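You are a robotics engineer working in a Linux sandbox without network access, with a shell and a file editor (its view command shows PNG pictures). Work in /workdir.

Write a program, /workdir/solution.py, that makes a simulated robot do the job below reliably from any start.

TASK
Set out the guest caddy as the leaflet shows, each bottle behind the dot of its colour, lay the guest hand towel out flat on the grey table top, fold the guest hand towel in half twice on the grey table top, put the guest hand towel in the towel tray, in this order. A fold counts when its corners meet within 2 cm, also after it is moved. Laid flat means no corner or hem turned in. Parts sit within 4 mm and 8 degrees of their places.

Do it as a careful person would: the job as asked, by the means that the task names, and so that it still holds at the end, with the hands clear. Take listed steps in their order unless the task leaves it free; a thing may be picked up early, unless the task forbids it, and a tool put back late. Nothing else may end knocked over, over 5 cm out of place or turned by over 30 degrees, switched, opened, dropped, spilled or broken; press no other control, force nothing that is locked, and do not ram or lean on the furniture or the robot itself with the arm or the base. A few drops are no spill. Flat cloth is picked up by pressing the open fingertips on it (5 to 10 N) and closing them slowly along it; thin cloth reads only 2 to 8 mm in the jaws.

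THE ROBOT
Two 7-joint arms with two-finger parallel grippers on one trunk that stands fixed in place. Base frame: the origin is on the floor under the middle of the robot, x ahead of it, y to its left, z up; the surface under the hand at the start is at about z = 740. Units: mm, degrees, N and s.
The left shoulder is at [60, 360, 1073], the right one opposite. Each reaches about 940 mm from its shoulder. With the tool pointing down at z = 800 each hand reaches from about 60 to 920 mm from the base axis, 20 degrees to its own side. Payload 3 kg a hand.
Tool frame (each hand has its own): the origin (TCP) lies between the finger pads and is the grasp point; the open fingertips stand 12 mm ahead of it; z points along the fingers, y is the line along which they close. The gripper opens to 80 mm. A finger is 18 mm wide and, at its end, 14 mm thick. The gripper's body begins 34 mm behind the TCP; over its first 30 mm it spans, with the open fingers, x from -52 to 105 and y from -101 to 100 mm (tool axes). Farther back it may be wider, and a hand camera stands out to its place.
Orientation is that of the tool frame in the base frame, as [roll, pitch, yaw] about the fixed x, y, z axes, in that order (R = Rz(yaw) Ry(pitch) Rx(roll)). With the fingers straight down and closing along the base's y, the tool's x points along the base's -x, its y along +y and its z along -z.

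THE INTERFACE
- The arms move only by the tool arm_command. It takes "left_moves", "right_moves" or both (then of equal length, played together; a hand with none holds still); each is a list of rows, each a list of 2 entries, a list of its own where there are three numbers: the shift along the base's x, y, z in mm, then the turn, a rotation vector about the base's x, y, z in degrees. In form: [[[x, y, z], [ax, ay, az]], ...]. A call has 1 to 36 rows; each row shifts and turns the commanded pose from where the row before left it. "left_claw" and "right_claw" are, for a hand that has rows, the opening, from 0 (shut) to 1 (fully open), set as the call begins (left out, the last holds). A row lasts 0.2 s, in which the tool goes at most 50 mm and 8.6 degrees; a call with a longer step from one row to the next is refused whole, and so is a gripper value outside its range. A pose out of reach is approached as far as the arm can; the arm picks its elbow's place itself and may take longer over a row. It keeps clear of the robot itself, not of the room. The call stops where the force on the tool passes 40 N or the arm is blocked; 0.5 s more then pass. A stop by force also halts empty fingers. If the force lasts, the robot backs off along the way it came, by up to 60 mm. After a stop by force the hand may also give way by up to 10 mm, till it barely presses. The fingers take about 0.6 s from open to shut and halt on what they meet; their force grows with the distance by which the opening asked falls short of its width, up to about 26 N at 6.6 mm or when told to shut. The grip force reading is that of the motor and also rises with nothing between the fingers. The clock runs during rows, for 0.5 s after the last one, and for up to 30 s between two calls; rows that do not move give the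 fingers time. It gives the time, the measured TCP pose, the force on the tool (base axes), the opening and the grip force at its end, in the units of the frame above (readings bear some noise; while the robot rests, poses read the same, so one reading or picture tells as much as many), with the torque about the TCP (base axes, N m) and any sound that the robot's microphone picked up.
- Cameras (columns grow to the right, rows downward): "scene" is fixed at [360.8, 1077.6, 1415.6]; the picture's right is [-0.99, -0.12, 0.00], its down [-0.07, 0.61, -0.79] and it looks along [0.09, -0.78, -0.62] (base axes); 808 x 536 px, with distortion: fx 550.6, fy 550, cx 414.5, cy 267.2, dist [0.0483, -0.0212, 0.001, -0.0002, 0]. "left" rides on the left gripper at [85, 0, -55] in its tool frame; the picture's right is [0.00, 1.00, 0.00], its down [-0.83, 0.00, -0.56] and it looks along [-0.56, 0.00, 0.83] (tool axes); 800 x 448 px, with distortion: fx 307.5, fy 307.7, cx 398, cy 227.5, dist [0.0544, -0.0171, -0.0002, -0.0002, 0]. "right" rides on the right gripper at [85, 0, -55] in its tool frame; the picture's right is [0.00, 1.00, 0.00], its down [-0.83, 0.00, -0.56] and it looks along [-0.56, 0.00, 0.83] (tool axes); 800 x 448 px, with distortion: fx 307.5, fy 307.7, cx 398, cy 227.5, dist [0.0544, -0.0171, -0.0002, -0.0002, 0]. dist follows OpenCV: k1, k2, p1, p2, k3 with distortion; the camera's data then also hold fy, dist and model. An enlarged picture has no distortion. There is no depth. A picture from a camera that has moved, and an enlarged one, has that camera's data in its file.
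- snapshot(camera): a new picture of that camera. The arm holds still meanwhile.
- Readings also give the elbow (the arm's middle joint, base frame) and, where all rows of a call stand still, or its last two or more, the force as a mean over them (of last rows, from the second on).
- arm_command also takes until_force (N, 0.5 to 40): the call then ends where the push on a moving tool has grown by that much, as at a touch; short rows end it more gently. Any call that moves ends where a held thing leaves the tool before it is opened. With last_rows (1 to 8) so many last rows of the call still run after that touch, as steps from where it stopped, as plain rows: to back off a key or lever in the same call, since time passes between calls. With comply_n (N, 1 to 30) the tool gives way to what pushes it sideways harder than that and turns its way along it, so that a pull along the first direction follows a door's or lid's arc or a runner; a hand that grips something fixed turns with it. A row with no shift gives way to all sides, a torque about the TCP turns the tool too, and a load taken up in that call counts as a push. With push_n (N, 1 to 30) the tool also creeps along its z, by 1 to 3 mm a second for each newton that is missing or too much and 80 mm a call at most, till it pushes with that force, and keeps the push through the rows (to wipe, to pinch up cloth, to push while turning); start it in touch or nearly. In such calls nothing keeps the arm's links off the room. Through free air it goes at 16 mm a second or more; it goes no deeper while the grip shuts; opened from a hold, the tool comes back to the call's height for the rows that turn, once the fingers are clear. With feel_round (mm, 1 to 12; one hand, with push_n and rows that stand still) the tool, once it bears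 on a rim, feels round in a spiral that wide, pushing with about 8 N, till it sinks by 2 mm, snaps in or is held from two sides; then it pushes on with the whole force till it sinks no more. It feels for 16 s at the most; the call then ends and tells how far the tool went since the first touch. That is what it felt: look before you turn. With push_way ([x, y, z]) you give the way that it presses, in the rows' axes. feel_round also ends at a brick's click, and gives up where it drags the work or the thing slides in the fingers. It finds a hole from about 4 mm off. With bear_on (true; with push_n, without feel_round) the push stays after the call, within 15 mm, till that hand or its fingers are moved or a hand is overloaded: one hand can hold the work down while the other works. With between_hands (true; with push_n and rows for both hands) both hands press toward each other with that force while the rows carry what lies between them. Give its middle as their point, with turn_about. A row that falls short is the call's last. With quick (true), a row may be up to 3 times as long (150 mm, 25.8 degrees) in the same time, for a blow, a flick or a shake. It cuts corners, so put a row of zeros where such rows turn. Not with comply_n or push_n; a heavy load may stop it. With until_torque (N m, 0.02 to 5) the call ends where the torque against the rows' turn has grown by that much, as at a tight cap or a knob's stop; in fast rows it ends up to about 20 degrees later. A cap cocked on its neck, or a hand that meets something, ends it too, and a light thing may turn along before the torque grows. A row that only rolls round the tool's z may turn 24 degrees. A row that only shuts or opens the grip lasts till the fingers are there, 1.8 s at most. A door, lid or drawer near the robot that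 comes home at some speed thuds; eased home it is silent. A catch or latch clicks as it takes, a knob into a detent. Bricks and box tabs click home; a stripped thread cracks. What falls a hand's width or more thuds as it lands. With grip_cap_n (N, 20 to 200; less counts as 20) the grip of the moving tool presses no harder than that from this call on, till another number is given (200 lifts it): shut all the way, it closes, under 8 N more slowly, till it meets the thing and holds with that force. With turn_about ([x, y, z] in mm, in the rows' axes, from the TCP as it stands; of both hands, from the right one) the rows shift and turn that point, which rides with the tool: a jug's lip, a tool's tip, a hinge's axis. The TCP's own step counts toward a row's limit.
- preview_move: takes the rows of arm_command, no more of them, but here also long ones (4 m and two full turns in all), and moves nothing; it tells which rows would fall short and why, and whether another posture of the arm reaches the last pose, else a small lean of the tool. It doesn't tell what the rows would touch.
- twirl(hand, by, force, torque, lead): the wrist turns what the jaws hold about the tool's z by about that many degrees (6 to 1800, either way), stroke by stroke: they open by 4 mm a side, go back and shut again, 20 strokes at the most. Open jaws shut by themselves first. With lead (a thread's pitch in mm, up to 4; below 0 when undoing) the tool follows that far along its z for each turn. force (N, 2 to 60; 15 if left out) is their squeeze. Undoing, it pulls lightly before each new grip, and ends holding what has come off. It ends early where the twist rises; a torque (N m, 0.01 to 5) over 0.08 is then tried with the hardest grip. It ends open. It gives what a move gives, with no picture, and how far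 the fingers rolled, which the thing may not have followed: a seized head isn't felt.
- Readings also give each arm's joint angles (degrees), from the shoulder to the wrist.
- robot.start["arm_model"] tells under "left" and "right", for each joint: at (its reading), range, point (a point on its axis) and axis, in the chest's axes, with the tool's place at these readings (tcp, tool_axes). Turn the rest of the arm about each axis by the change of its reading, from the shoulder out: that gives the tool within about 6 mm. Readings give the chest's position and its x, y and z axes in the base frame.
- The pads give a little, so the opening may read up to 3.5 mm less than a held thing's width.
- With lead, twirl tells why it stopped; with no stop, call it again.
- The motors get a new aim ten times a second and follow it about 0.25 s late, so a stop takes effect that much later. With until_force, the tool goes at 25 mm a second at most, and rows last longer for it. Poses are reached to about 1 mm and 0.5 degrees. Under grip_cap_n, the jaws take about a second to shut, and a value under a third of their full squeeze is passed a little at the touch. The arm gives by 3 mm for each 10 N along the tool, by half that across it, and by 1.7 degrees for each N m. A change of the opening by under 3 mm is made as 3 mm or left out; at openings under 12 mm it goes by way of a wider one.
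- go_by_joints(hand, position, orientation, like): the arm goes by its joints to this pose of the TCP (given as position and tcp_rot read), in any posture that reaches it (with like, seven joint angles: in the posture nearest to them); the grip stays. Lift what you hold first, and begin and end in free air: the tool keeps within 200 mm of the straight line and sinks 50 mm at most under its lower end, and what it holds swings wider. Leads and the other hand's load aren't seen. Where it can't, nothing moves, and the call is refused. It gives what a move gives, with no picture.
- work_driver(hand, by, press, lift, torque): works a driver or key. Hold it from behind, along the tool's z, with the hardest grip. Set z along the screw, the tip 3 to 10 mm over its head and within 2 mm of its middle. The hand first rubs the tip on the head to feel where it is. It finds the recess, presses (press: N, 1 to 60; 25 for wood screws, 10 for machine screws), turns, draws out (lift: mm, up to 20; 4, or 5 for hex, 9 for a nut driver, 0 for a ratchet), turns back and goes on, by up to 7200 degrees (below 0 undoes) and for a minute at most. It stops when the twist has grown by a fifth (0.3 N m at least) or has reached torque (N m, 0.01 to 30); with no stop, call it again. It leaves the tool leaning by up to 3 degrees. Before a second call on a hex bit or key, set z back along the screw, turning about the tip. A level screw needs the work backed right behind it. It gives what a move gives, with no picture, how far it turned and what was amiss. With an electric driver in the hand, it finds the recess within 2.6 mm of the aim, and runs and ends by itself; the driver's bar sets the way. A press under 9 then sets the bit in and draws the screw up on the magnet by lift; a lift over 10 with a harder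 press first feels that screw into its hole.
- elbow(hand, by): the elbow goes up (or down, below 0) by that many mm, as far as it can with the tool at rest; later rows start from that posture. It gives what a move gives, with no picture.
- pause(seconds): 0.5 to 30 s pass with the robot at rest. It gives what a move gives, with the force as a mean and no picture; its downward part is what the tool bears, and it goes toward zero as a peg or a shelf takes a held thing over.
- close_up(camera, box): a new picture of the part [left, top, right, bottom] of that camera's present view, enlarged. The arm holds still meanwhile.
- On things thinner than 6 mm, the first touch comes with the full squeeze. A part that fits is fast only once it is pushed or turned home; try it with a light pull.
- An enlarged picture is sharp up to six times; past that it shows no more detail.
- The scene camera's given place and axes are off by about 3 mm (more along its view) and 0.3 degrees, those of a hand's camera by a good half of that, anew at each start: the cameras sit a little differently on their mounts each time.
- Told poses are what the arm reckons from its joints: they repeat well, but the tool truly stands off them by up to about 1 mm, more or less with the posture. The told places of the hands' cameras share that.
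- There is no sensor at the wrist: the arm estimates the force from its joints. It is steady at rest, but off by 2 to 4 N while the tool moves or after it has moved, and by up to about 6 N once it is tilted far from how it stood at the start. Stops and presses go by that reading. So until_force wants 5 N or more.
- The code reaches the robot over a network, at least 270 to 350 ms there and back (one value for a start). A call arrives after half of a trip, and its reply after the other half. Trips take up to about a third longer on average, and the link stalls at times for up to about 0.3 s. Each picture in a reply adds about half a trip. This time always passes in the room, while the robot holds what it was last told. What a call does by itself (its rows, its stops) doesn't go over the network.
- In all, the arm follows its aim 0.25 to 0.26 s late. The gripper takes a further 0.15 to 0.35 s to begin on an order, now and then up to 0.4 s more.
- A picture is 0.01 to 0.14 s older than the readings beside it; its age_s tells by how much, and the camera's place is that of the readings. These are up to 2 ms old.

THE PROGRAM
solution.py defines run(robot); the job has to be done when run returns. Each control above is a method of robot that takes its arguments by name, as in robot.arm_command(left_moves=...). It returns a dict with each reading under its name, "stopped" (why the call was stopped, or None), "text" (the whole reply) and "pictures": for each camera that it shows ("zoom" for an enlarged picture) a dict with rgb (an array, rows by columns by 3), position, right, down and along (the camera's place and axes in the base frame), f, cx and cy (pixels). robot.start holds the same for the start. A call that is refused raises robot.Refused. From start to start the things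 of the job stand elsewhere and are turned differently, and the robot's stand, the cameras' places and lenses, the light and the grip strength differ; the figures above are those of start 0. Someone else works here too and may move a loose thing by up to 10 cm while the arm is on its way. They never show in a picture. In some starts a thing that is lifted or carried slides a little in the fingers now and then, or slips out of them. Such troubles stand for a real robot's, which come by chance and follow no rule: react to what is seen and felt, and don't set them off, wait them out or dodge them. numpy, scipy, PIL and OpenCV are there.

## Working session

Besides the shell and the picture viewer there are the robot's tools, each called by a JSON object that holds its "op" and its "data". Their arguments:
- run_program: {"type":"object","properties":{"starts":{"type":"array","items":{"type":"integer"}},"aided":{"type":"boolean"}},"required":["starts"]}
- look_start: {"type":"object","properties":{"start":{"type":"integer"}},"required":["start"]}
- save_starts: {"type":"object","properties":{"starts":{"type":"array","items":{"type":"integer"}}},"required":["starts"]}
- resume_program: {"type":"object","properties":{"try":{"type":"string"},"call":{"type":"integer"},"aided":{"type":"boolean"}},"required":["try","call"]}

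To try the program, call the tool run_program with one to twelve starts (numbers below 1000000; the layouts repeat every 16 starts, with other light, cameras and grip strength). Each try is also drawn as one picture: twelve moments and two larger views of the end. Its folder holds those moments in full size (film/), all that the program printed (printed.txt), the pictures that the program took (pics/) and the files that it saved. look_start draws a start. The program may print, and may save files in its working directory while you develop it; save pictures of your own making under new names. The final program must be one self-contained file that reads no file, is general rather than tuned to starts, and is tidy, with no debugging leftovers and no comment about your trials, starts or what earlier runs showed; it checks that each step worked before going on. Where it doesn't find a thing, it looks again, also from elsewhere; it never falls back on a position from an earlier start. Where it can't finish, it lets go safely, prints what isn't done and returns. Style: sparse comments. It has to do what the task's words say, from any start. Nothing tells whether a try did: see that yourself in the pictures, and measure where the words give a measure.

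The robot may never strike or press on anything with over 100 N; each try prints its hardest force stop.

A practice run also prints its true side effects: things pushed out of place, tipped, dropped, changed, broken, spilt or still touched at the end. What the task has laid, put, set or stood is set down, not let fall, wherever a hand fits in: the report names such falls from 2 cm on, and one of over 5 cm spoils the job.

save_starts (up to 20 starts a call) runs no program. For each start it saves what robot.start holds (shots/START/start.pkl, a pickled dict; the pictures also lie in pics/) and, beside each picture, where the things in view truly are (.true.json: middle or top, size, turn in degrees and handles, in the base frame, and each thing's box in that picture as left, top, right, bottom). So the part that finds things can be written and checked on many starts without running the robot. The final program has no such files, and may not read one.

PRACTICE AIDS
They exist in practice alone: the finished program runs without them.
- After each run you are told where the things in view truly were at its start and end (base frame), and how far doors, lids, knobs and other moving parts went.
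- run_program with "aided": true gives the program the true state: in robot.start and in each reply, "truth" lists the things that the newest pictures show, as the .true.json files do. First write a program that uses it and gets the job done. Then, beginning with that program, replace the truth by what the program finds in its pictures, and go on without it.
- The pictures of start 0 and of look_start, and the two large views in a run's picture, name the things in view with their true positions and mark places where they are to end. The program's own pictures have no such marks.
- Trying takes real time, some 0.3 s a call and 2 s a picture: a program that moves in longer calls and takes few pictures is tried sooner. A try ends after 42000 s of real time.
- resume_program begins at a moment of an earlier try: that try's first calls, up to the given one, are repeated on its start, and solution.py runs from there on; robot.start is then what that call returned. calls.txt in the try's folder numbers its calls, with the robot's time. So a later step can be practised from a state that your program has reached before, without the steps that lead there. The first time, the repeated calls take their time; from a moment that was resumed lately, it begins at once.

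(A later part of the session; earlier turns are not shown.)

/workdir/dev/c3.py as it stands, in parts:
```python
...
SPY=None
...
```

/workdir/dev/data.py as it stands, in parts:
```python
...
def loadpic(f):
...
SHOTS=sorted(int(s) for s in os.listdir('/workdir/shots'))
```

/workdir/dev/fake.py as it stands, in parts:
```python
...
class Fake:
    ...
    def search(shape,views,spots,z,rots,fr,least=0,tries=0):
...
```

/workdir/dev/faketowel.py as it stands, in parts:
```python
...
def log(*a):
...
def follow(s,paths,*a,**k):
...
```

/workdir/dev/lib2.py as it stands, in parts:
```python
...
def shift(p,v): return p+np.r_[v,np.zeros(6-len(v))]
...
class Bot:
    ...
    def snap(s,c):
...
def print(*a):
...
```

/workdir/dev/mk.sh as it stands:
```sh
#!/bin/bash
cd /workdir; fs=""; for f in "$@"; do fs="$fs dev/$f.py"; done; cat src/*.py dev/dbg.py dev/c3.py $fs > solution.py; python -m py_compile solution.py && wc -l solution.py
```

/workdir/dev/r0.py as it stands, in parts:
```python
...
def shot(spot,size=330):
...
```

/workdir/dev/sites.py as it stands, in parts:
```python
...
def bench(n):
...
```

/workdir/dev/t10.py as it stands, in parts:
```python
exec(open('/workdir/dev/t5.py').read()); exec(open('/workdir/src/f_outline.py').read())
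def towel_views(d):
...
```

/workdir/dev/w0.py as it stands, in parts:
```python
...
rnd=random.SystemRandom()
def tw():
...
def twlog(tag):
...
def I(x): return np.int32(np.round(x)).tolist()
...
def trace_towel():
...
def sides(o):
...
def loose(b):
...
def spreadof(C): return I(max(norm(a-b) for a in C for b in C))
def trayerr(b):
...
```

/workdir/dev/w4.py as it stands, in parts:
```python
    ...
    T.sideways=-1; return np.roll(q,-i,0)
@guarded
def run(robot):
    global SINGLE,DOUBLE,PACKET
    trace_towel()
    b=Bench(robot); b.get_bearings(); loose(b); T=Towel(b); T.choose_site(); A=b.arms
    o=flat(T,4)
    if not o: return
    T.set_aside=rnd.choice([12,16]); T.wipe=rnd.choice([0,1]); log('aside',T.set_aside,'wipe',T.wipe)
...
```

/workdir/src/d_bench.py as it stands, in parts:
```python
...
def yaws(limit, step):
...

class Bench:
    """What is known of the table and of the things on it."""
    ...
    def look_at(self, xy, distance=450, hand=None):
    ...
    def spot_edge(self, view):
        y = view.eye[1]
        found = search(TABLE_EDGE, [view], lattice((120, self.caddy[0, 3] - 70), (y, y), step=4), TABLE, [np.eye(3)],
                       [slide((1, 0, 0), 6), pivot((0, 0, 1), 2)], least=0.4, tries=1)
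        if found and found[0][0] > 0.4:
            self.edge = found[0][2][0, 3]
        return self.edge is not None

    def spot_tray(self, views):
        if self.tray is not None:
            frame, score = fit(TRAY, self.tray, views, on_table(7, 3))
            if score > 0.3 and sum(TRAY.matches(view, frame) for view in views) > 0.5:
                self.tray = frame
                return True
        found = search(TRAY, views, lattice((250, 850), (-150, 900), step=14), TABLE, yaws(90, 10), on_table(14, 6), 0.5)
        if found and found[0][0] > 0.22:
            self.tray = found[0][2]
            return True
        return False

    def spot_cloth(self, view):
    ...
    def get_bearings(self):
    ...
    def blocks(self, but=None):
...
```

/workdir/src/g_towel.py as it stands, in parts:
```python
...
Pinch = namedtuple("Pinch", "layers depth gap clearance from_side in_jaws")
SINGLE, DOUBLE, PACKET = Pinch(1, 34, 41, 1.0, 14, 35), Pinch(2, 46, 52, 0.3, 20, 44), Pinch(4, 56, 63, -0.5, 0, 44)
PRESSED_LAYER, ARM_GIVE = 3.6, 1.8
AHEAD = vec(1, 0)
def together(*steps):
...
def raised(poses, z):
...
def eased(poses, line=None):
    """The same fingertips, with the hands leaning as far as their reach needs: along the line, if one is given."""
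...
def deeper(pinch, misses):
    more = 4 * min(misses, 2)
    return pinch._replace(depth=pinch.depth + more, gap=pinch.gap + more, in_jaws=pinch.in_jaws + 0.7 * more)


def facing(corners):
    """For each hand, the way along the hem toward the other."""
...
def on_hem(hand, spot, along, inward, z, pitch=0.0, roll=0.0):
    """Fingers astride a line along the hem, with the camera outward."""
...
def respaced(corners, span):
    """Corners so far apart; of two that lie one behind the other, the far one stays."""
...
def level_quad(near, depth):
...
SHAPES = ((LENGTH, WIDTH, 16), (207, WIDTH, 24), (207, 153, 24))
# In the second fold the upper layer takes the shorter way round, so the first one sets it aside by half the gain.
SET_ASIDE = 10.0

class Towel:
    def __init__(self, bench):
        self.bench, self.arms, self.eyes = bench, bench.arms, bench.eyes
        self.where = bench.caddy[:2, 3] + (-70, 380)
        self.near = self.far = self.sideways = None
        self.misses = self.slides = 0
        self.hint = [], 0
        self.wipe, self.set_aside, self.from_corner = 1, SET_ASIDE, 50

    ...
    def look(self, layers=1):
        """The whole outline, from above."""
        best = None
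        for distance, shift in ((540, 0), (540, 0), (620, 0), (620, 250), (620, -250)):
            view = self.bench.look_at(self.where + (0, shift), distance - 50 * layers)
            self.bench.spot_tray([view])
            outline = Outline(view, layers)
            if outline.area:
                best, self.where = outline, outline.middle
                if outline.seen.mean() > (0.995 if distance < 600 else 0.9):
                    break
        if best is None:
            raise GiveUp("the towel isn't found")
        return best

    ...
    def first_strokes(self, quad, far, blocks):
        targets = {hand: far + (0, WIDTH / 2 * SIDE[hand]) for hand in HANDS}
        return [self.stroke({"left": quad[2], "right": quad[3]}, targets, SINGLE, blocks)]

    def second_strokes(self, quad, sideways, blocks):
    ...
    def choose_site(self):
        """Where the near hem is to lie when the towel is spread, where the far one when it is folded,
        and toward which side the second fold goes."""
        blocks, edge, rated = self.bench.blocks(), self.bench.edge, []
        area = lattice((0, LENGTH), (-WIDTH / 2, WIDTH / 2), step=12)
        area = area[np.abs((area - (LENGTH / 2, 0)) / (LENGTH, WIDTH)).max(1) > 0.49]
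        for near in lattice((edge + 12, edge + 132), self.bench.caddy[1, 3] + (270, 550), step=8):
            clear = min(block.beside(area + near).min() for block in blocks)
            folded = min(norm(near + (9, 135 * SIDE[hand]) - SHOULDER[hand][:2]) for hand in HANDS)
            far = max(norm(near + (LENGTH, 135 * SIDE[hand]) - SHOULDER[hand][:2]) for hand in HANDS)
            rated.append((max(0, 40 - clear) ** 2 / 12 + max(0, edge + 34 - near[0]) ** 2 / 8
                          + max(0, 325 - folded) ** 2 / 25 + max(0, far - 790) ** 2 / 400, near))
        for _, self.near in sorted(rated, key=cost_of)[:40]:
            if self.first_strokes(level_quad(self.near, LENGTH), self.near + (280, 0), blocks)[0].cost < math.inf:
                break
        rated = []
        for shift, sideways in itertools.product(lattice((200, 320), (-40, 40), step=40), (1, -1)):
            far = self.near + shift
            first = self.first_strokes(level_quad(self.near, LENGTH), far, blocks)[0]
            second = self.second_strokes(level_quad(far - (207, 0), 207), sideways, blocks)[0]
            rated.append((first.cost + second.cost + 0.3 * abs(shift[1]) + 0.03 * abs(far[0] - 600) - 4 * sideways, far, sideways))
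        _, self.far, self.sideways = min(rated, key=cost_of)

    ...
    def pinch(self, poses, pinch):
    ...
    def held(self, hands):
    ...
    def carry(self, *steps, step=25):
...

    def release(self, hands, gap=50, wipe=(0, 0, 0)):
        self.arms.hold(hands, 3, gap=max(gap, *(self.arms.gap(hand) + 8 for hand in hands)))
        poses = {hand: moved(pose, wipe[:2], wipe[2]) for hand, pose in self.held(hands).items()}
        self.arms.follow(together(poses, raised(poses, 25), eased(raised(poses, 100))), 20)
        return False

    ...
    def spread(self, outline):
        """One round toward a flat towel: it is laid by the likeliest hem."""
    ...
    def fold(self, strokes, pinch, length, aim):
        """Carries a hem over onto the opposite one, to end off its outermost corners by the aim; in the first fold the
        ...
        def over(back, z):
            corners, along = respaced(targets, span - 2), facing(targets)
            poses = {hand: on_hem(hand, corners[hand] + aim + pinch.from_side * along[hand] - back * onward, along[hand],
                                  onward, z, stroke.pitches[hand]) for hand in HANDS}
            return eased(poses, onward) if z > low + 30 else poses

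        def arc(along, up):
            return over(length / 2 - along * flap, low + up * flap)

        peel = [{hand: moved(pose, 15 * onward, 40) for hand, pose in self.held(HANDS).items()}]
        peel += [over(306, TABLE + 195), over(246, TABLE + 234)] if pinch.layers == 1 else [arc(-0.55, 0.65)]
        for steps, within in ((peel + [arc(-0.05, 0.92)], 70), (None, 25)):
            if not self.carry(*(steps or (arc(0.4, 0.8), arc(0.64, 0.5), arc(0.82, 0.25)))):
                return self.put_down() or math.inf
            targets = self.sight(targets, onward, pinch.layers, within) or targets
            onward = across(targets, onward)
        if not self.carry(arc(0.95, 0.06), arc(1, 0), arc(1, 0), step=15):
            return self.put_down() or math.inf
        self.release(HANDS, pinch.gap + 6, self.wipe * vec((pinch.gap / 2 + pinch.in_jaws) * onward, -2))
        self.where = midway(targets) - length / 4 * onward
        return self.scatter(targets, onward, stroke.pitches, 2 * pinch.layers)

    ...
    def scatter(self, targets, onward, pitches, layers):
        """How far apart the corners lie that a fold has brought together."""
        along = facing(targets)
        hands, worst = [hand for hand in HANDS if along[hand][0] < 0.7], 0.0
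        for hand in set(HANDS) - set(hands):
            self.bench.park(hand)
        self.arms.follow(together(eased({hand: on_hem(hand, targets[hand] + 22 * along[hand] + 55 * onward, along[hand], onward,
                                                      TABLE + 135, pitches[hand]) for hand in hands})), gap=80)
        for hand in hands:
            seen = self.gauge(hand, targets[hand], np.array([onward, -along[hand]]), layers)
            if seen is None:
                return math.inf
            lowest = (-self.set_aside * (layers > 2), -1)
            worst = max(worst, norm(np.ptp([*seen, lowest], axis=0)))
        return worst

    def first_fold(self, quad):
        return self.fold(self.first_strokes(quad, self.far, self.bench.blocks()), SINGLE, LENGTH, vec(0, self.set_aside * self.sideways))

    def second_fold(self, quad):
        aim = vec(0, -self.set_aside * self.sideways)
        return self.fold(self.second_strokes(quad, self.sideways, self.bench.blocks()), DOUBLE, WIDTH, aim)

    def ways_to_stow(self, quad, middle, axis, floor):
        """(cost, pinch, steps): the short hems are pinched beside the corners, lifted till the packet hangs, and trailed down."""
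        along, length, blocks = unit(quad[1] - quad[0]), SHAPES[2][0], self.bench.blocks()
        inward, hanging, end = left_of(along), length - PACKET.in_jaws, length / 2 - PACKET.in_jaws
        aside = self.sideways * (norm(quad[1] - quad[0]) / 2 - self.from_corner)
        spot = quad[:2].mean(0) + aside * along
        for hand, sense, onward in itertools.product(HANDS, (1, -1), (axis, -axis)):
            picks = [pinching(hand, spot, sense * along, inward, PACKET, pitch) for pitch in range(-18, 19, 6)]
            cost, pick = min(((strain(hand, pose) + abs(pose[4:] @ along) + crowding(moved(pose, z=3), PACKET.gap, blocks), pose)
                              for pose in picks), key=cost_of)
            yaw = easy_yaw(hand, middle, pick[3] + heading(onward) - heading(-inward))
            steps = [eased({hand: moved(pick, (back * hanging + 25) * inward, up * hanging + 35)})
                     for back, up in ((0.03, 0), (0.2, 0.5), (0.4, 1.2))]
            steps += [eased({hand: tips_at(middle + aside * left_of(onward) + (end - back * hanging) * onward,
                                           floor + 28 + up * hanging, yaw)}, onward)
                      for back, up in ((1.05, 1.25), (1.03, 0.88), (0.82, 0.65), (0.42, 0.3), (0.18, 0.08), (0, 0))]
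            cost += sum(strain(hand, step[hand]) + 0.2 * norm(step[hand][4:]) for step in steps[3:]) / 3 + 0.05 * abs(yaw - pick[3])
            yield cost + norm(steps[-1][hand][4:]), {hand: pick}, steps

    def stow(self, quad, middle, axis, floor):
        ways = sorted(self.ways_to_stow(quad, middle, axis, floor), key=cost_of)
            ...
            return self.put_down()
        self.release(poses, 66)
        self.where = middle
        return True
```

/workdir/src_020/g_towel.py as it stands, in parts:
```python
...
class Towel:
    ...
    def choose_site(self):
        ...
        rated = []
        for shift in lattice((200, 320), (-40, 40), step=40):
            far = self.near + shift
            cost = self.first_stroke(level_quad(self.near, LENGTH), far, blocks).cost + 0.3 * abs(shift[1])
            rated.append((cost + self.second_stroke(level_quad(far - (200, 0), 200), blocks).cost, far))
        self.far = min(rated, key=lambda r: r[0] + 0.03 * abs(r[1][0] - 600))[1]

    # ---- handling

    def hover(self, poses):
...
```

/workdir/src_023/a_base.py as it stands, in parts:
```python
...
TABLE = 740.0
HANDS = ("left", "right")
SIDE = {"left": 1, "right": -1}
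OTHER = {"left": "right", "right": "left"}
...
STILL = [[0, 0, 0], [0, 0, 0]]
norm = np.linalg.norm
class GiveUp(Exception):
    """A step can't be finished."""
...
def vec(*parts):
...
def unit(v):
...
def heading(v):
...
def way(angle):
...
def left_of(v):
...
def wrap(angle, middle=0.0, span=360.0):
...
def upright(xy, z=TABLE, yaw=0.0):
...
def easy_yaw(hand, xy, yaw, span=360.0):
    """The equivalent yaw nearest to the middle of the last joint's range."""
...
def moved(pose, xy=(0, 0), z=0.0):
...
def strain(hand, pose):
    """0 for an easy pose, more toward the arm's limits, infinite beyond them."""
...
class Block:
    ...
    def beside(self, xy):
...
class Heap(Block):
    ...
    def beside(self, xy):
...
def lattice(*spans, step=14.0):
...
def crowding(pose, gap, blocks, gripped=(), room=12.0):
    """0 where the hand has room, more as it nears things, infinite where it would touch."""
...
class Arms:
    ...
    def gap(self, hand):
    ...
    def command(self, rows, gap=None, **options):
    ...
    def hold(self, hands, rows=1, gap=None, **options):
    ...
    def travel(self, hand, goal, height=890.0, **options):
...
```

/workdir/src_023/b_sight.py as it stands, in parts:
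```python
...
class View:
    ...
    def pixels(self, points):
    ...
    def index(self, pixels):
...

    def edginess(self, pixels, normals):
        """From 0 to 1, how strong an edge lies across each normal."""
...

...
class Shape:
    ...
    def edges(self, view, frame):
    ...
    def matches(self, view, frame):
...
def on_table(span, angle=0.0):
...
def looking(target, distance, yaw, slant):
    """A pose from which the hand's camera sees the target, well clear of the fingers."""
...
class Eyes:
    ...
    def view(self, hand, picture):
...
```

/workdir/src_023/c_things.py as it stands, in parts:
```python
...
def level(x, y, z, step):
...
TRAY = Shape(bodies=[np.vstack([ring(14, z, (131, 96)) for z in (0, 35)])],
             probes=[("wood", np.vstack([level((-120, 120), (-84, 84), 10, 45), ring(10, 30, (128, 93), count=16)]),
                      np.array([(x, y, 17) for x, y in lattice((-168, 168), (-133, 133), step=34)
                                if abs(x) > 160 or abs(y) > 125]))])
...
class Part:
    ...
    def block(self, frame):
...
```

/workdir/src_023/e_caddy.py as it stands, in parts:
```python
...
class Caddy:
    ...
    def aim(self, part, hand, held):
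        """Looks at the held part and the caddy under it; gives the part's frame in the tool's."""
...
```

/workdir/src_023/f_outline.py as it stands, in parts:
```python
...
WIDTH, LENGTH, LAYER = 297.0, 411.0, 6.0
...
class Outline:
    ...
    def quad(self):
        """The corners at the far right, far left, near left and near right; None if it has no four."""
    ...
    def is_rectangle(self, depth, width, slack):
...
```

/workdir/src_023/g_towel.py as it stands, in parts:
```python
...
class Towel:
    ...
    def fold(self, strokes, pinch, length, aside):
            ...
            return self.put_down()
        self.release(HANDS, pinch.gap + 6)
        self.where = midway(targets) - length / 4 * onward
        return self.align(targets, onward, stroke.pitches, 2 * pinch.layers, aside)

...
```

View /workdir/dev/a.png

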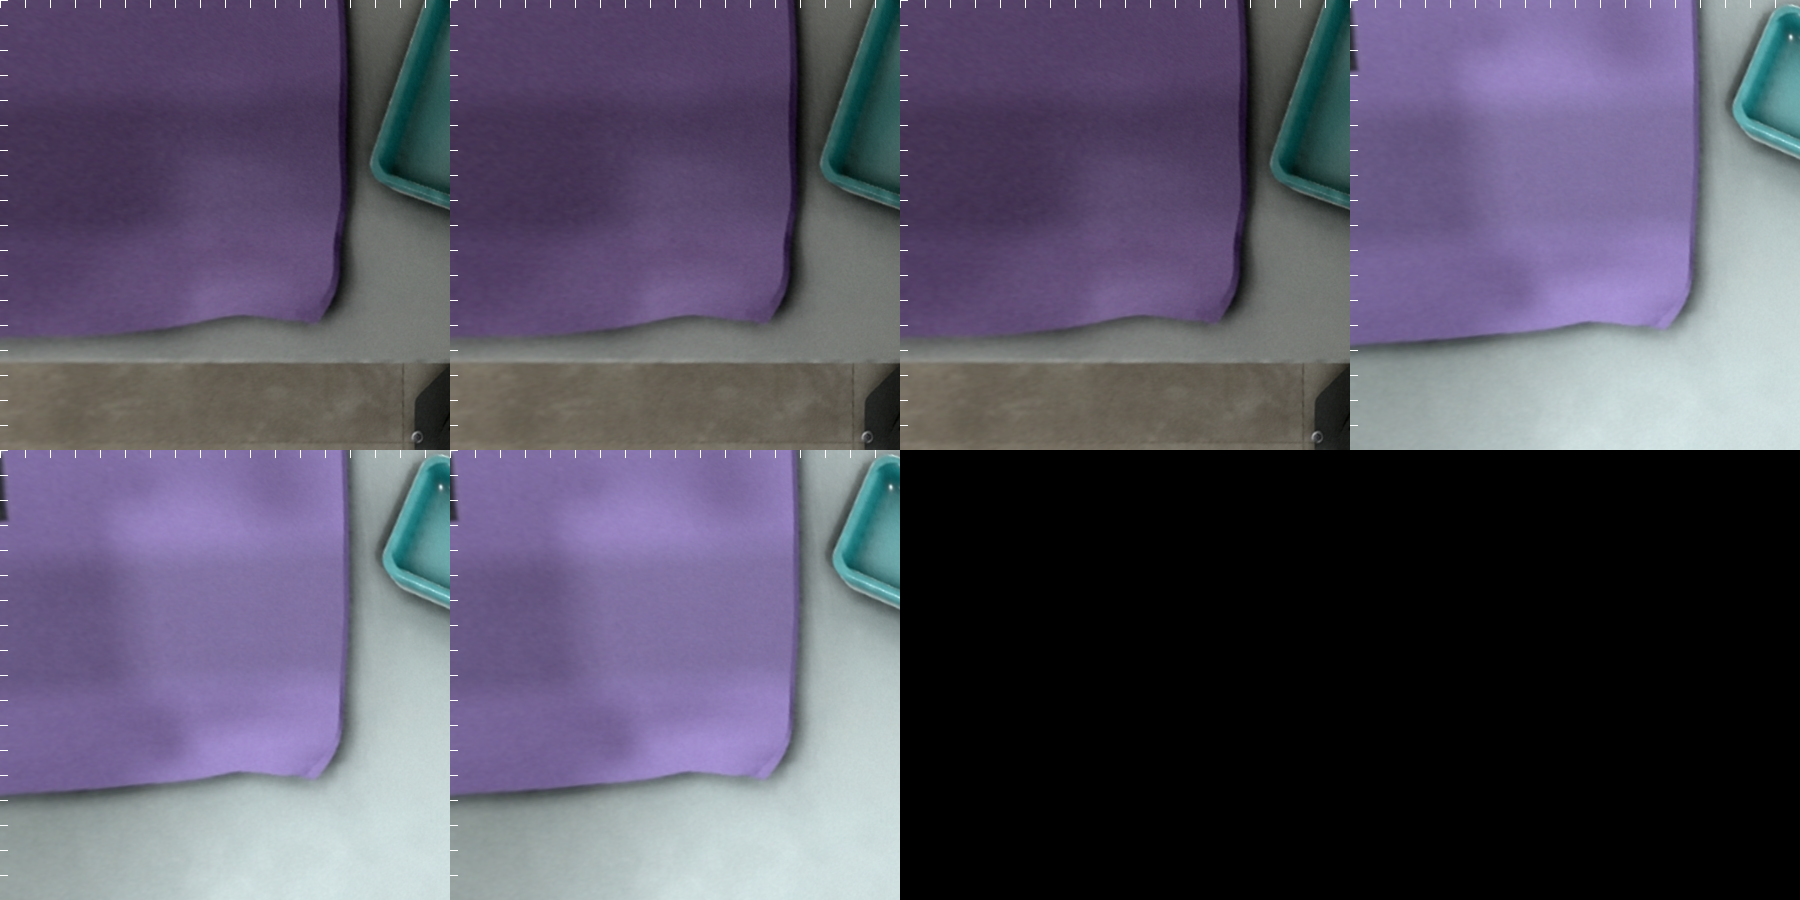

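```bash
cd /workdir; cp -r src src_027; python - <<'E'
import re
def sub(f,a,b):
    s=open(f).read(); assert s.count(a)==1,(f,a,s.count(a)); open(f,'w').write(s.replace(a,b))
B='src/d_bench.py'; G='src/g_towel.py'; O='src/f_outline.py'
sub(B,"""        if found and found[0][0] > 0.4:
            self.edge = found[0][2][0, 3]
""","""        if found and found[0][0] > 0.4 and view.covers(carry(found[0][2], level((-25, -25), (-200, 200), 0, 100))):
            self.edge = found[0][2][0, 3]
""")
sub('src/b_sight.py',"""    def edginess(self""","""    def covers(self, points):
        return self.open[self.index(self.pixels(points))].all()

    def edginess(self""")
sub(B,"""            if score > 0.3 and sum(TRAY.matches(view, frame) for view in views) > 0.5:
                self.tray = frame
                return True
        found = search(TRAY, views, lattice((250, 850), (-150, 900), step=14), TABLE, yaws(90, 10), on_table(14, 6), 0.5)
        if found and found[0][0] > 0.22:
            self.tray = found[0][2]
            return True
        return False
""","""            if score > 0.36 and sum(TRAY.matches(view, frame) for view in views) > 0.35:
                self.tray = frame
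                return True
        spots = lattice((250, 850), (-150, 900), step=14)
        for score, _, frame in search(TRAY, views, spots, TABLE, yaws(90, 10), on_table(14, 6), 0.5, tries=5)[:1]:
            if score > 0.25 and (self.tray is None or max(TRAY.edges(view, frame)[3] for view in views) > 0.9):
                self.tray = frame
                return True
        return False

    def find_tray(self):
        places = [] if self.tray is None else [self.tray[:2, 3]] * 2
        for place in places[:1] + [vec(560, y) for y in (400, 650, 150)] + places[1:]:
            if self.spot_tray([self.look_at(place, 480)]) and norm(self.tray[:2, 3] - place) < 200:
                return
        raise GiveUp("the towel tray isn't found")
""")
# sites
sub(G,"""        targets = {hand: far + (0, WIDTH / 2 * SIDE[hand]) for hand in HANDS}
""","""        targets = {hand: far + (0, WIDTH / 2 * SIDE[hand]) for hand in HANDS}
""")
sub(G,"""        for shift, sideways in itertools.product(lattice((200, 320), (-40, 40), step=40), (1, -1)):
            far = self.near + shift
            first = self.first_strokes(level_quad(self.near, LENGTH), far, blocks)[0]
            second = self.second_strokes(level_quad(far - (207, 0), 207), sideways, blocks)[0]
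            rated.append((first.cost + second.cost + 0.3 * abs(shift[1]) + 0.03 * abs(far[0] - 600) - 4 * sideways, far, sideways))
""","""        for shift in lattice((200, 320), (-40, 40), step=40):
            far = self.near + shift
            clear = min(block.beside(area * (0.6, 1) + far - (227, 0)).min() for block in blocks)
            cost = (self.first_strokes(level_quad(self.near, LENGTH), far, blocks)[0].cost + max(0, 45 - clear) ** 2 / 12
                    + 0.3 * abs(shift[1]) + 0.03 * abs(far[0] - 580))
            rated += [(cost + self.second_strokes(level_quad(far - (207, 0), 207), sideways, blocks)[0].cost - 4 * sideways,
                       far, sideways) for sideways in (1, -1)]
""")
sub(G,"""        peel += [over(306, TABLE + 195), over(246, TABLE + 234)] if pinch.layers == 1 else [arc(-0.55, 0.65)]
        for steps, within in ((peel + [arc(-0.05, 0.92)], 70), (None, 25)):
""","""        peel += [over(back, TABLE + z) for back, z in ((271, 195), (211, 234), (178, 175))] if pinch.layers == 1 else [
            arc(-0.55, 0.65), arc(-0.05, 0.92)]
        for steps, within in ((peel, 70), (None, 25)):
""")
sub(G,"""            corners, along = respaced(targets, span - 2), facing(targets)
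            poses = {hand: on_hem(hand, corners[hand] + aim + pinch.from_side""","""            corners, along = aim(targets, span), facing(targets)
            poses = {hand: on_hem(hand, corners[hand] + pinch.from_side""")
sub(G,"""        self.release(HANDS, pinch.gap + 6, self.wipe * vec((pinch.gap / 2 + pinch.in_jaws) * onward, -2))
""","""        self.release(HANDS, pinch.gap + 6)
""")
sub(G,"""    def release(self, hands, gap=50, wipe=(0, 0, 0)):
        self.arms.hold(hands, 3, gap=max(gap, *(self.arms.gap(hand) + 8 for hand in hands)))
        poses = {hand: moved(pose, wipe[:2], wipe[2]) for hand, pose in self.held(hands).items()}
        self.arms.follow(together(poses, raised(poses, 25), eased(raised(poses, 100))), 20)
""","""    def release(self, hands, gap=50, shift=(0, 0)):
        rows = [STILL] + [[[*map(float, vec(shift) / 3), 0], [0, 0, 0]]] * 3
        self.arms.command(dict.fromkeys(hands, rows), max(gap, *(self.arms.gap(hand) + 8 for hand in hands)))
        poses = self.held(hands)
        self.arms.follow(together(raised(poses, 25), eased(raised(poses, 100))), 20)
""")
sub(G,"lowest = (-self.set_aside * (layers > 2), -1)","lowest = (-SET_ASIDE[0] * (layers > 2), -1)")
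sub(G,"""        return self.fold(self.first_strokes(quad, self.far, self.bench.blocks()), SINGLE, LENGTH, vec(0, self.set_aside * self.sideways))
""","""        def aim(targets, span):
            lead = "left" if self.sideways > 0 else "right"
            along, slack = facing(targets)[OTHER[lead]], norm(np.subtract(*targets.values())) - span + 2
            return {lead: targets[lead] + min(SET_ASIDE[0], SET_ASIDE[1] - slack) * along,
                    OTHER[lead]: targets[OTHER[lead]] + SET_ASIDE[1] * along}

        return self.fold(self.first_strokes(quad, self.far, self.bench.blocks()), FIRST, LENGTH, aim)
""")
sub(G,"""        aim = vec(0, -self.set_aside * self.sideways)
""","""        def aim(targets, span):
            return respaced(targets, span - 2)

""")
sub(G,"""SET_ASIDE = 10.0""","""SET_ASIDE = 4.0, 14.0""")
sub(G,"self.wipe, self.set_aside, self.from_corner = 1, SET_ASIDE, 50","self.from_corner, self.drop, self.away = 50, 28, 0")
sub(G,"floor + 28 + up","floor + self.drop + up")
sub(G,"""        self.release(poses, 66)
""","""        (pose,) = self.held(poses).values()
        outward = left_of(way(pose[3]))
        self.release(poses, 80, self.away * outward * np.sign(outward @ (pose[:2] - middle)))
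""")
sub(G,"PRESSED_LAYER, ARM_GIVE","FIRST = SINGLE\nPRESSED_LAYER, ARM_GIVE")
sub(G,"""    more = 4 * min(misses, 2)
""","""    more = min(4 * misses, 8, 80 - pinch.gap)
""")
sub(G,"for distance, shift in ((540, 0), (540, 0), (620, 0)","for distance, shift in ((560, 0), (560, 0), (620, 0)")
sub(G,"self.where + (0, shift), distance","self.where + (-15, shift), distance")
E
cat > dev/w5.py <<'E'
exec_w4=None
def rel(C,o,order):
    q=o.quad(); C=C[order]
    if q is None: return None
    i=norm(q-C[:,:2].mean(0),axis=1).argmin(); a,b=sorted((q[i]-q[i-1],q[i]-q[(i+1)%4]),key=norm)[::-1]
    return [I([(c-C[0])[:2]@unit(a),(c-C[0])[:2]@unit(b),c[2]-740]) for c in C],spreadof(C[:,:2])
def packet(o): return o.quad() is not None and (o.is_rectangle(207,153,40) or o.is_rectangle(153,207,40))
def hemfirst(T,o):
    q=o.quad(); i=norm(q-tw()[:,:2].mean(0),axis=1).argmin()
    if norm(q[i]-q[i-1])<norm(q[i]-q[(i+1)%4]): T.sideways=1; return np.roll(q,1-i,0)
    T.sideways=-1; return np.roll(q,-i,0)
def kinks():
    C=tw(); out=[]
    for i in np.argsort(C[:,0])[:2]:
        a,b,c=C[i-1,:2],C[i-2,:2],C[i-3,:2]; p=a+c-b; u,v=sorted((p-a,p-c),key=norm)[::-1]
        out.append((int(i),I([(C[i,:2]-p)@unit(u),(C[i,:2]-p)@unit(v),C[i,2]-743])))
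    return out,I(norm(np.subtract(*C[np.argsort(C[:,0])[:2],:2])))
def views(T,o,floor):
    q=o.quad(); b=T.bench
    if q is None: return
    i=norm(q-tw()[:,:2].mean(0),axis=1).argmin(); c=q[i]; yaw=heading(unit(q[i-1]-c)+unit(q[(i+1)%4]-c))
    hand=min(HANDS,key=lambda h:norm(b.arms.pose(h)[:2]-c)); tgt=vec(c+10*way(yaw),floor+15)
    for slant,turns in((0,(0,-45,45,90,-90,180)),(48,(0,-25,25))):
        cost,pose=min(((strain(hand,p)+crowding(p,80,b.blocks())+.1*abs(k),p) for k in turns for p in [looking(tgt,170,easy_yaw(hand,c,yaw+k),slant)]),key=cost_of)
        if cost<math.inf: b.arms.travel(hand,pose,850,gap=80); T.eyes.look(hand); log(SPY.n,'VIEW',slant,floor)
def single():
    d=rnd.choice([28,34,34,43]); return Pinch(1,d,d+7,1.0,rnd.choice([8,14,24]),35+.5*(d-34))
def cycle(T,b):
    global SINGLE,FIRST,DOUBLE,PACKET
    A=b.arms; T.sideways=T.planned; laid=False
    for k in range(8):
        o=T.look(); twlog(f'look a{o.area:.2f} {sides(o)}')
        if laid and o.area>.93: log('LAID',SINGLE.depth,SINGLE.from_side,kinks())
        if o.is_rectangle(*SHAPES[0]): break
        if SPY.t>880 or k==7: return
        SINGLE=single(); T.spread(o); laid=True
    FIRST=single(); k0=kinks()
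    for k in range(3):
        r=T.first_fold(o.quad())
        if r is not None: break
        o=T.look(1)
        if not o.is_rectangle(*SHAPES[0]): return twlog('lost')
    else: return T.spread(o)
    o=T.look(2); C=tw(); C=C[np.argsort(C[:,1])]; e=lambda P:I(np.subtract(*P[np.argsort(-P[:,2])])); log(SPY.t,'ERR1',FIRST.depth,FIRST.from_side,r and round(min(r,999)),e(C[2:]),e(C[:2]),sides(o),T.sideways,'far',I(C[:,0].mean()-T.far[0]))
    if not o.is_rectangle(207,297,30): return twlog('lost')
    d=rnd.choice([48,54,60]); DOUBLE=Pinch(2,d,d+6,.3,rnd.choice([10,18,36]),46+.5*(d-48))
    for k in range(3):
        r=T.second_fold(o.quad())
        if r is not None: break
        o=T.look(2)
        if not o.is_rectangle(207,297,35): return twlog('lost')
    o=T.look(4); order=np.argsort(tw()[:,2]); log(SPY.t,'ERR2',d,DOUBLE.from_side,r and round(min(r,999)),rel(tw(),o,order),sides(o),trayerr(b))
    home=o.middle
    if packet(o): views(T,o,740)
    for n in range(3):
        if not packet(o) or spreadof(tw()[:,:2])>45: return twlog('lost')
        T.from_corner=rnd.choice([18,37,55]); d=rnd.choice([62,73]); PACKET=PACKET._replace(depth=d,gap=d+7,in_jaws=44+.5*(d-56))
        T.drop,T.away=rnd.choice([(28,0),(40,20)])
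        tray=n==2 and rnd.random()<.6; q=hemfirst(T,o)
        if tray: b.find_tray()
        F=b.tray; middle,axis,floor=(F[:2,3],F[:2,0],746) if tray else (home,vec(1,0),740)
        r=T.stow(q,middle,axis,floor); o=T.look(4)
        q=o.quad(); yaw=q is not None and I(wrap(heading(q[0]-q[3]+q[1]-q[2])-heading(axis),0,90))
        log(SPY.n,SPY.t,'TRIAL',T.from_corner,d,T.drop,'tray'*tray,r,rel(tw(),o,order),'mid',I([(o.middle-middle)@axis,(o.middle-middle)@left_of(axis)]),yaw,sides(o))
        if packet(o): views(T,o,floor)
@guarded
def run(robot):
    trace_towel()
    b=Bench(robot); b.get_bearings(); loose(b); T=Towel(b); T.choose_site(); T.planned=T.sideways
    while SPY.t<760: cycle(T,b)
E
sed -i 's/s.now\[h+._finger_gap.\]=11/&/' dev/fake.py
python - <<'E'
s=open('/workdir/dev/w5.py').read().replace("exec_w4=None\n","")
open('/workdir/dev/w5.py','w').write(s)
open('/tmp/w5t.py','w').write("@guarded\ndef run(robot):\n    trace_towel()\n    b=Bench(robot); b.find_tray=lambda:0; loose(b); T=Towel(b); T.choose_site(); T.planned=T.sideways\n    globals()['spreadof']=lambda C:0\n    cycle(T,b)\n")
E
cp /tmp/w5t.py dev/w5t.py; timeout 500 python dev/faketowel.py w0.py,w5.py,w5t.py 6 -v 2>&1 | cut -c1-200 | tail -50; python dev/sites.py 2>&1 | tail -20
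```

```text
layout 6
0 0 choose_site -> None  [416.  22.] [616. -18.] 1 edge 388 cpu5
3 0.0 look a0.34 [193, 204, 212, 224] [[413, 118, 743], [471, -97, 743], [642, -51, 743], [656, -1, 743]] 1 750
   hems -0:5.0 01:5.6 -0:6.6 0-:6.7
12 0.0 pinch -> True  L1 d43 c1.0 gap[11, 11] [([2.2, -0.1], 0), ([6.0, 3.7], 0)] pitch[0, 24] at[[628, 105], [428, 104]] 
15 0.0 draw_taut 110.00 -> 188.00   
23 0.0 look a1.00 [411, 299, 412, 299] [[827, -126, 743], [827, 170, 743], [416, 170, 743], [416, -126, 743]] 1 750
LAID 43 14 ([(3, [0, 0, 0]), (2, [0, 0, 0])], 297)
34 0.0 pinch -> True  L1 d28 c1.0 gap[11, 11] [([2.3, 0.1], 0), ([2.3, 0.1], 0)] pitch[0, 0] at[[427, 162], [424, -118]] 
40  sight 25 [[0, -1], [0, 0]] jaw [[], []] [11, 11]
45  gauge l 2 None truth low..top [[-3, 0, 3]]
45 0.0 fold -> inf   
0.0 ERR1 28 8 999 [207, 0, 0] [207, 0, 0] [205, 295, 206, 295] 1 far -104
60 0.0 pinch -> True  L2 d48 c0.3 gap[11, 11] [([9.7, 3.8], 0), ([8.8, 2.8], 0)] pitch[24, 18] at[[437, -146], [586, -148]] 
66  sight 25 [[1, 1], [-2, 0]] jaw [[], []] [11, 11]
73  gauge r 4 None truth low..top [[-1, -5, 3]]
73 0.0 fold -> inf   
0.0 ERR2 48 36 999 ([[0, 0, 3], [0, -148, 3], [-207, -148, 3], [-207, 0, 3]], 0) [197, 143, 198, 143] None
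77 VIEW 0 740
79 VIEW 48 740
88 0.0 pinch -> True  L4 d73 c-0.5 gap[11] [([13.3, -0.2], 0)] pitch[0] at[[577, 41]] 
95 0.0 TRIAL 55 73 40  True ([[0, 0, 3], [0, -148, 3], [-207, -150, 3], [-207, -1, 3]], 0) mid [0, 0] 0 [197, 142, 197, 142]
97 VIEW 0 740
99 VIEW 48 740
109 0.0 pinch -> True  L4 d73 c-0.5 gap[11] [([13.3, -0.2], 0)] pitch[0] at[[576, 41]] 
117 0.0 TRIAL 55 73 40  True ([[0, 0, 3], [0, -148, 3], [-207, -150, 3], [-207, -1, 3]], 0) mid [0, 0] 0 [197, 142, 197, 142]
119 VIEW 0 740
121 VIEW 48 740
131 0.0 pinch -> True  L4 d62 c-0.5 gap[11] [([13.4, 0.0], 0)] pitch[0] at[[582, 41]] 
139 0.0 TRIAL 55 62 40  True ([[0, 0, 3], [0, -148, 3], [-207, -150, 3], [-207, -1, 3]], 0) mid [0, 0] 0 [197, 142, 197, 142]
141 VIEW 0 740
143 VIEW 48 740
  t 434
0 edge 288.0 [364. 286.] [564. 246.] clear 39 | f1 9.0 [0, 0] | f2 33.0 [12, 24] far left dir 1.0 3.1
1 edge 388.0 [424.  14.] [624.  14.] clear 45 | f1 0.0 [0, 0] | f2 17.0 [6, 24] far left dir -1.0 5.1
2 edge 338.0 [374. -10.] [574. -10.] clear 47 | f1 0.0 [0, 0] | f2 11.0 [24, 12] far right dir 1.0 3.5
3 edge 288.0 [404. 210.] [604. 170.] clear 21 | f1 0.0 [0, 0] | f2 16.0 [12, 24] far left dir 1.0 2.3
4 edge 388.0 [424.  46.] [624.  46.] clear 43 | f1 0.0 [0, 0] | f2 24.0 [6, 24] far left dir 1.0 2.9
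5 edge 388.0 [ 400. -202.] [ 600. -202.] clear 14 | f1 0.0 [0, 0] | f2 39.0 [24, 12] far right dir 1.0 2.3
6 edge 388.0 [416.  22.] [616. -18.] clear 23 | f1 0.0 [0, 0] | f2 17.0 [24, 6] far right dir 1.0 3.3
7 edge 338.0 [358.  26.] [558.  66.] clear 12 | f1 0.0 [0, 0] | f2 12.0 [12, 24] far left dir 1.0 4.9
8 edge 338.0 [350. -32.] [550.   8.] clear -13 | f1 0.0 [0, 0] | f2 11.0 [24, 12] far right dir 1.0 5.4
9 edge 338.0 [366.  46.] [566.   6.] clear 25 | f1 0.0 [0, 0] | f2 11.0 [24, 12] far right dir 1.0 5.3
10 edge 388.0 [424.  -2.] [624.  -2.] clear 34 | f1 0.0 [0, 0] | f2 21.0 [24, 6] far right dir 1.0 5.0
11 edge 338.0 [382. -44.] [582. -44.] clear 38 | f1 0.0 [0, 0] | f2 12.0 [24, 12] far right dir 1.0 5.5
12 edge 288.0 [364. 162.] [564. 122.] clear 22 | f1 8.0 [0, 0] | f2 14.0 [12, 24] far left dir 1.0 4.3
13 edge 188.0 [224.  10.] [464.  50.] clear -4 | f1 52.0 [-6, 0] | f2 12.0 [12, 24] far left dir -1.0 5.5
14 edge 238.0 [370. 220.] [570. 220.] clear 23 | f1 8.0 [0, 0] | f2 20.0 [12, 24] far left dir 1.0 3.8
15 edge 338.0 [366.  56.] [566.  16.] clear 18 | f1 0.0 [0, 0] | f2 11.0 [24, 12] far right dir 1.0 5.2
```

```bash
cd /workdir; cat > /tmp/x.py <<'E'
exec(open('/workdir/dev/snap.py').read())
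class A: pass
bad=0;n=0;miss=0
for s in SHOTS:
    st,T=shot(s)
    if 'grey table top' not in T or 'guest caddy' not in T: continue
    class R: start=st
    b=Bench(R); b.caddy=upright(T['guest caddy']['centre'])
    ok=any(b.spot_edge(v) for v in b.eyes.first.values()); n+=1
    if not ok: miss+=1
    elif abs(b.edge-T['grey table top']['top'][0]+350)>9: print(s,b.edge,T['grey table top']['top'][0]-350)
print(n,miss)
E
python /tmp/x.py; dev/mk.sh w0 w5
```

```text
52 47
2175 solution.py
```

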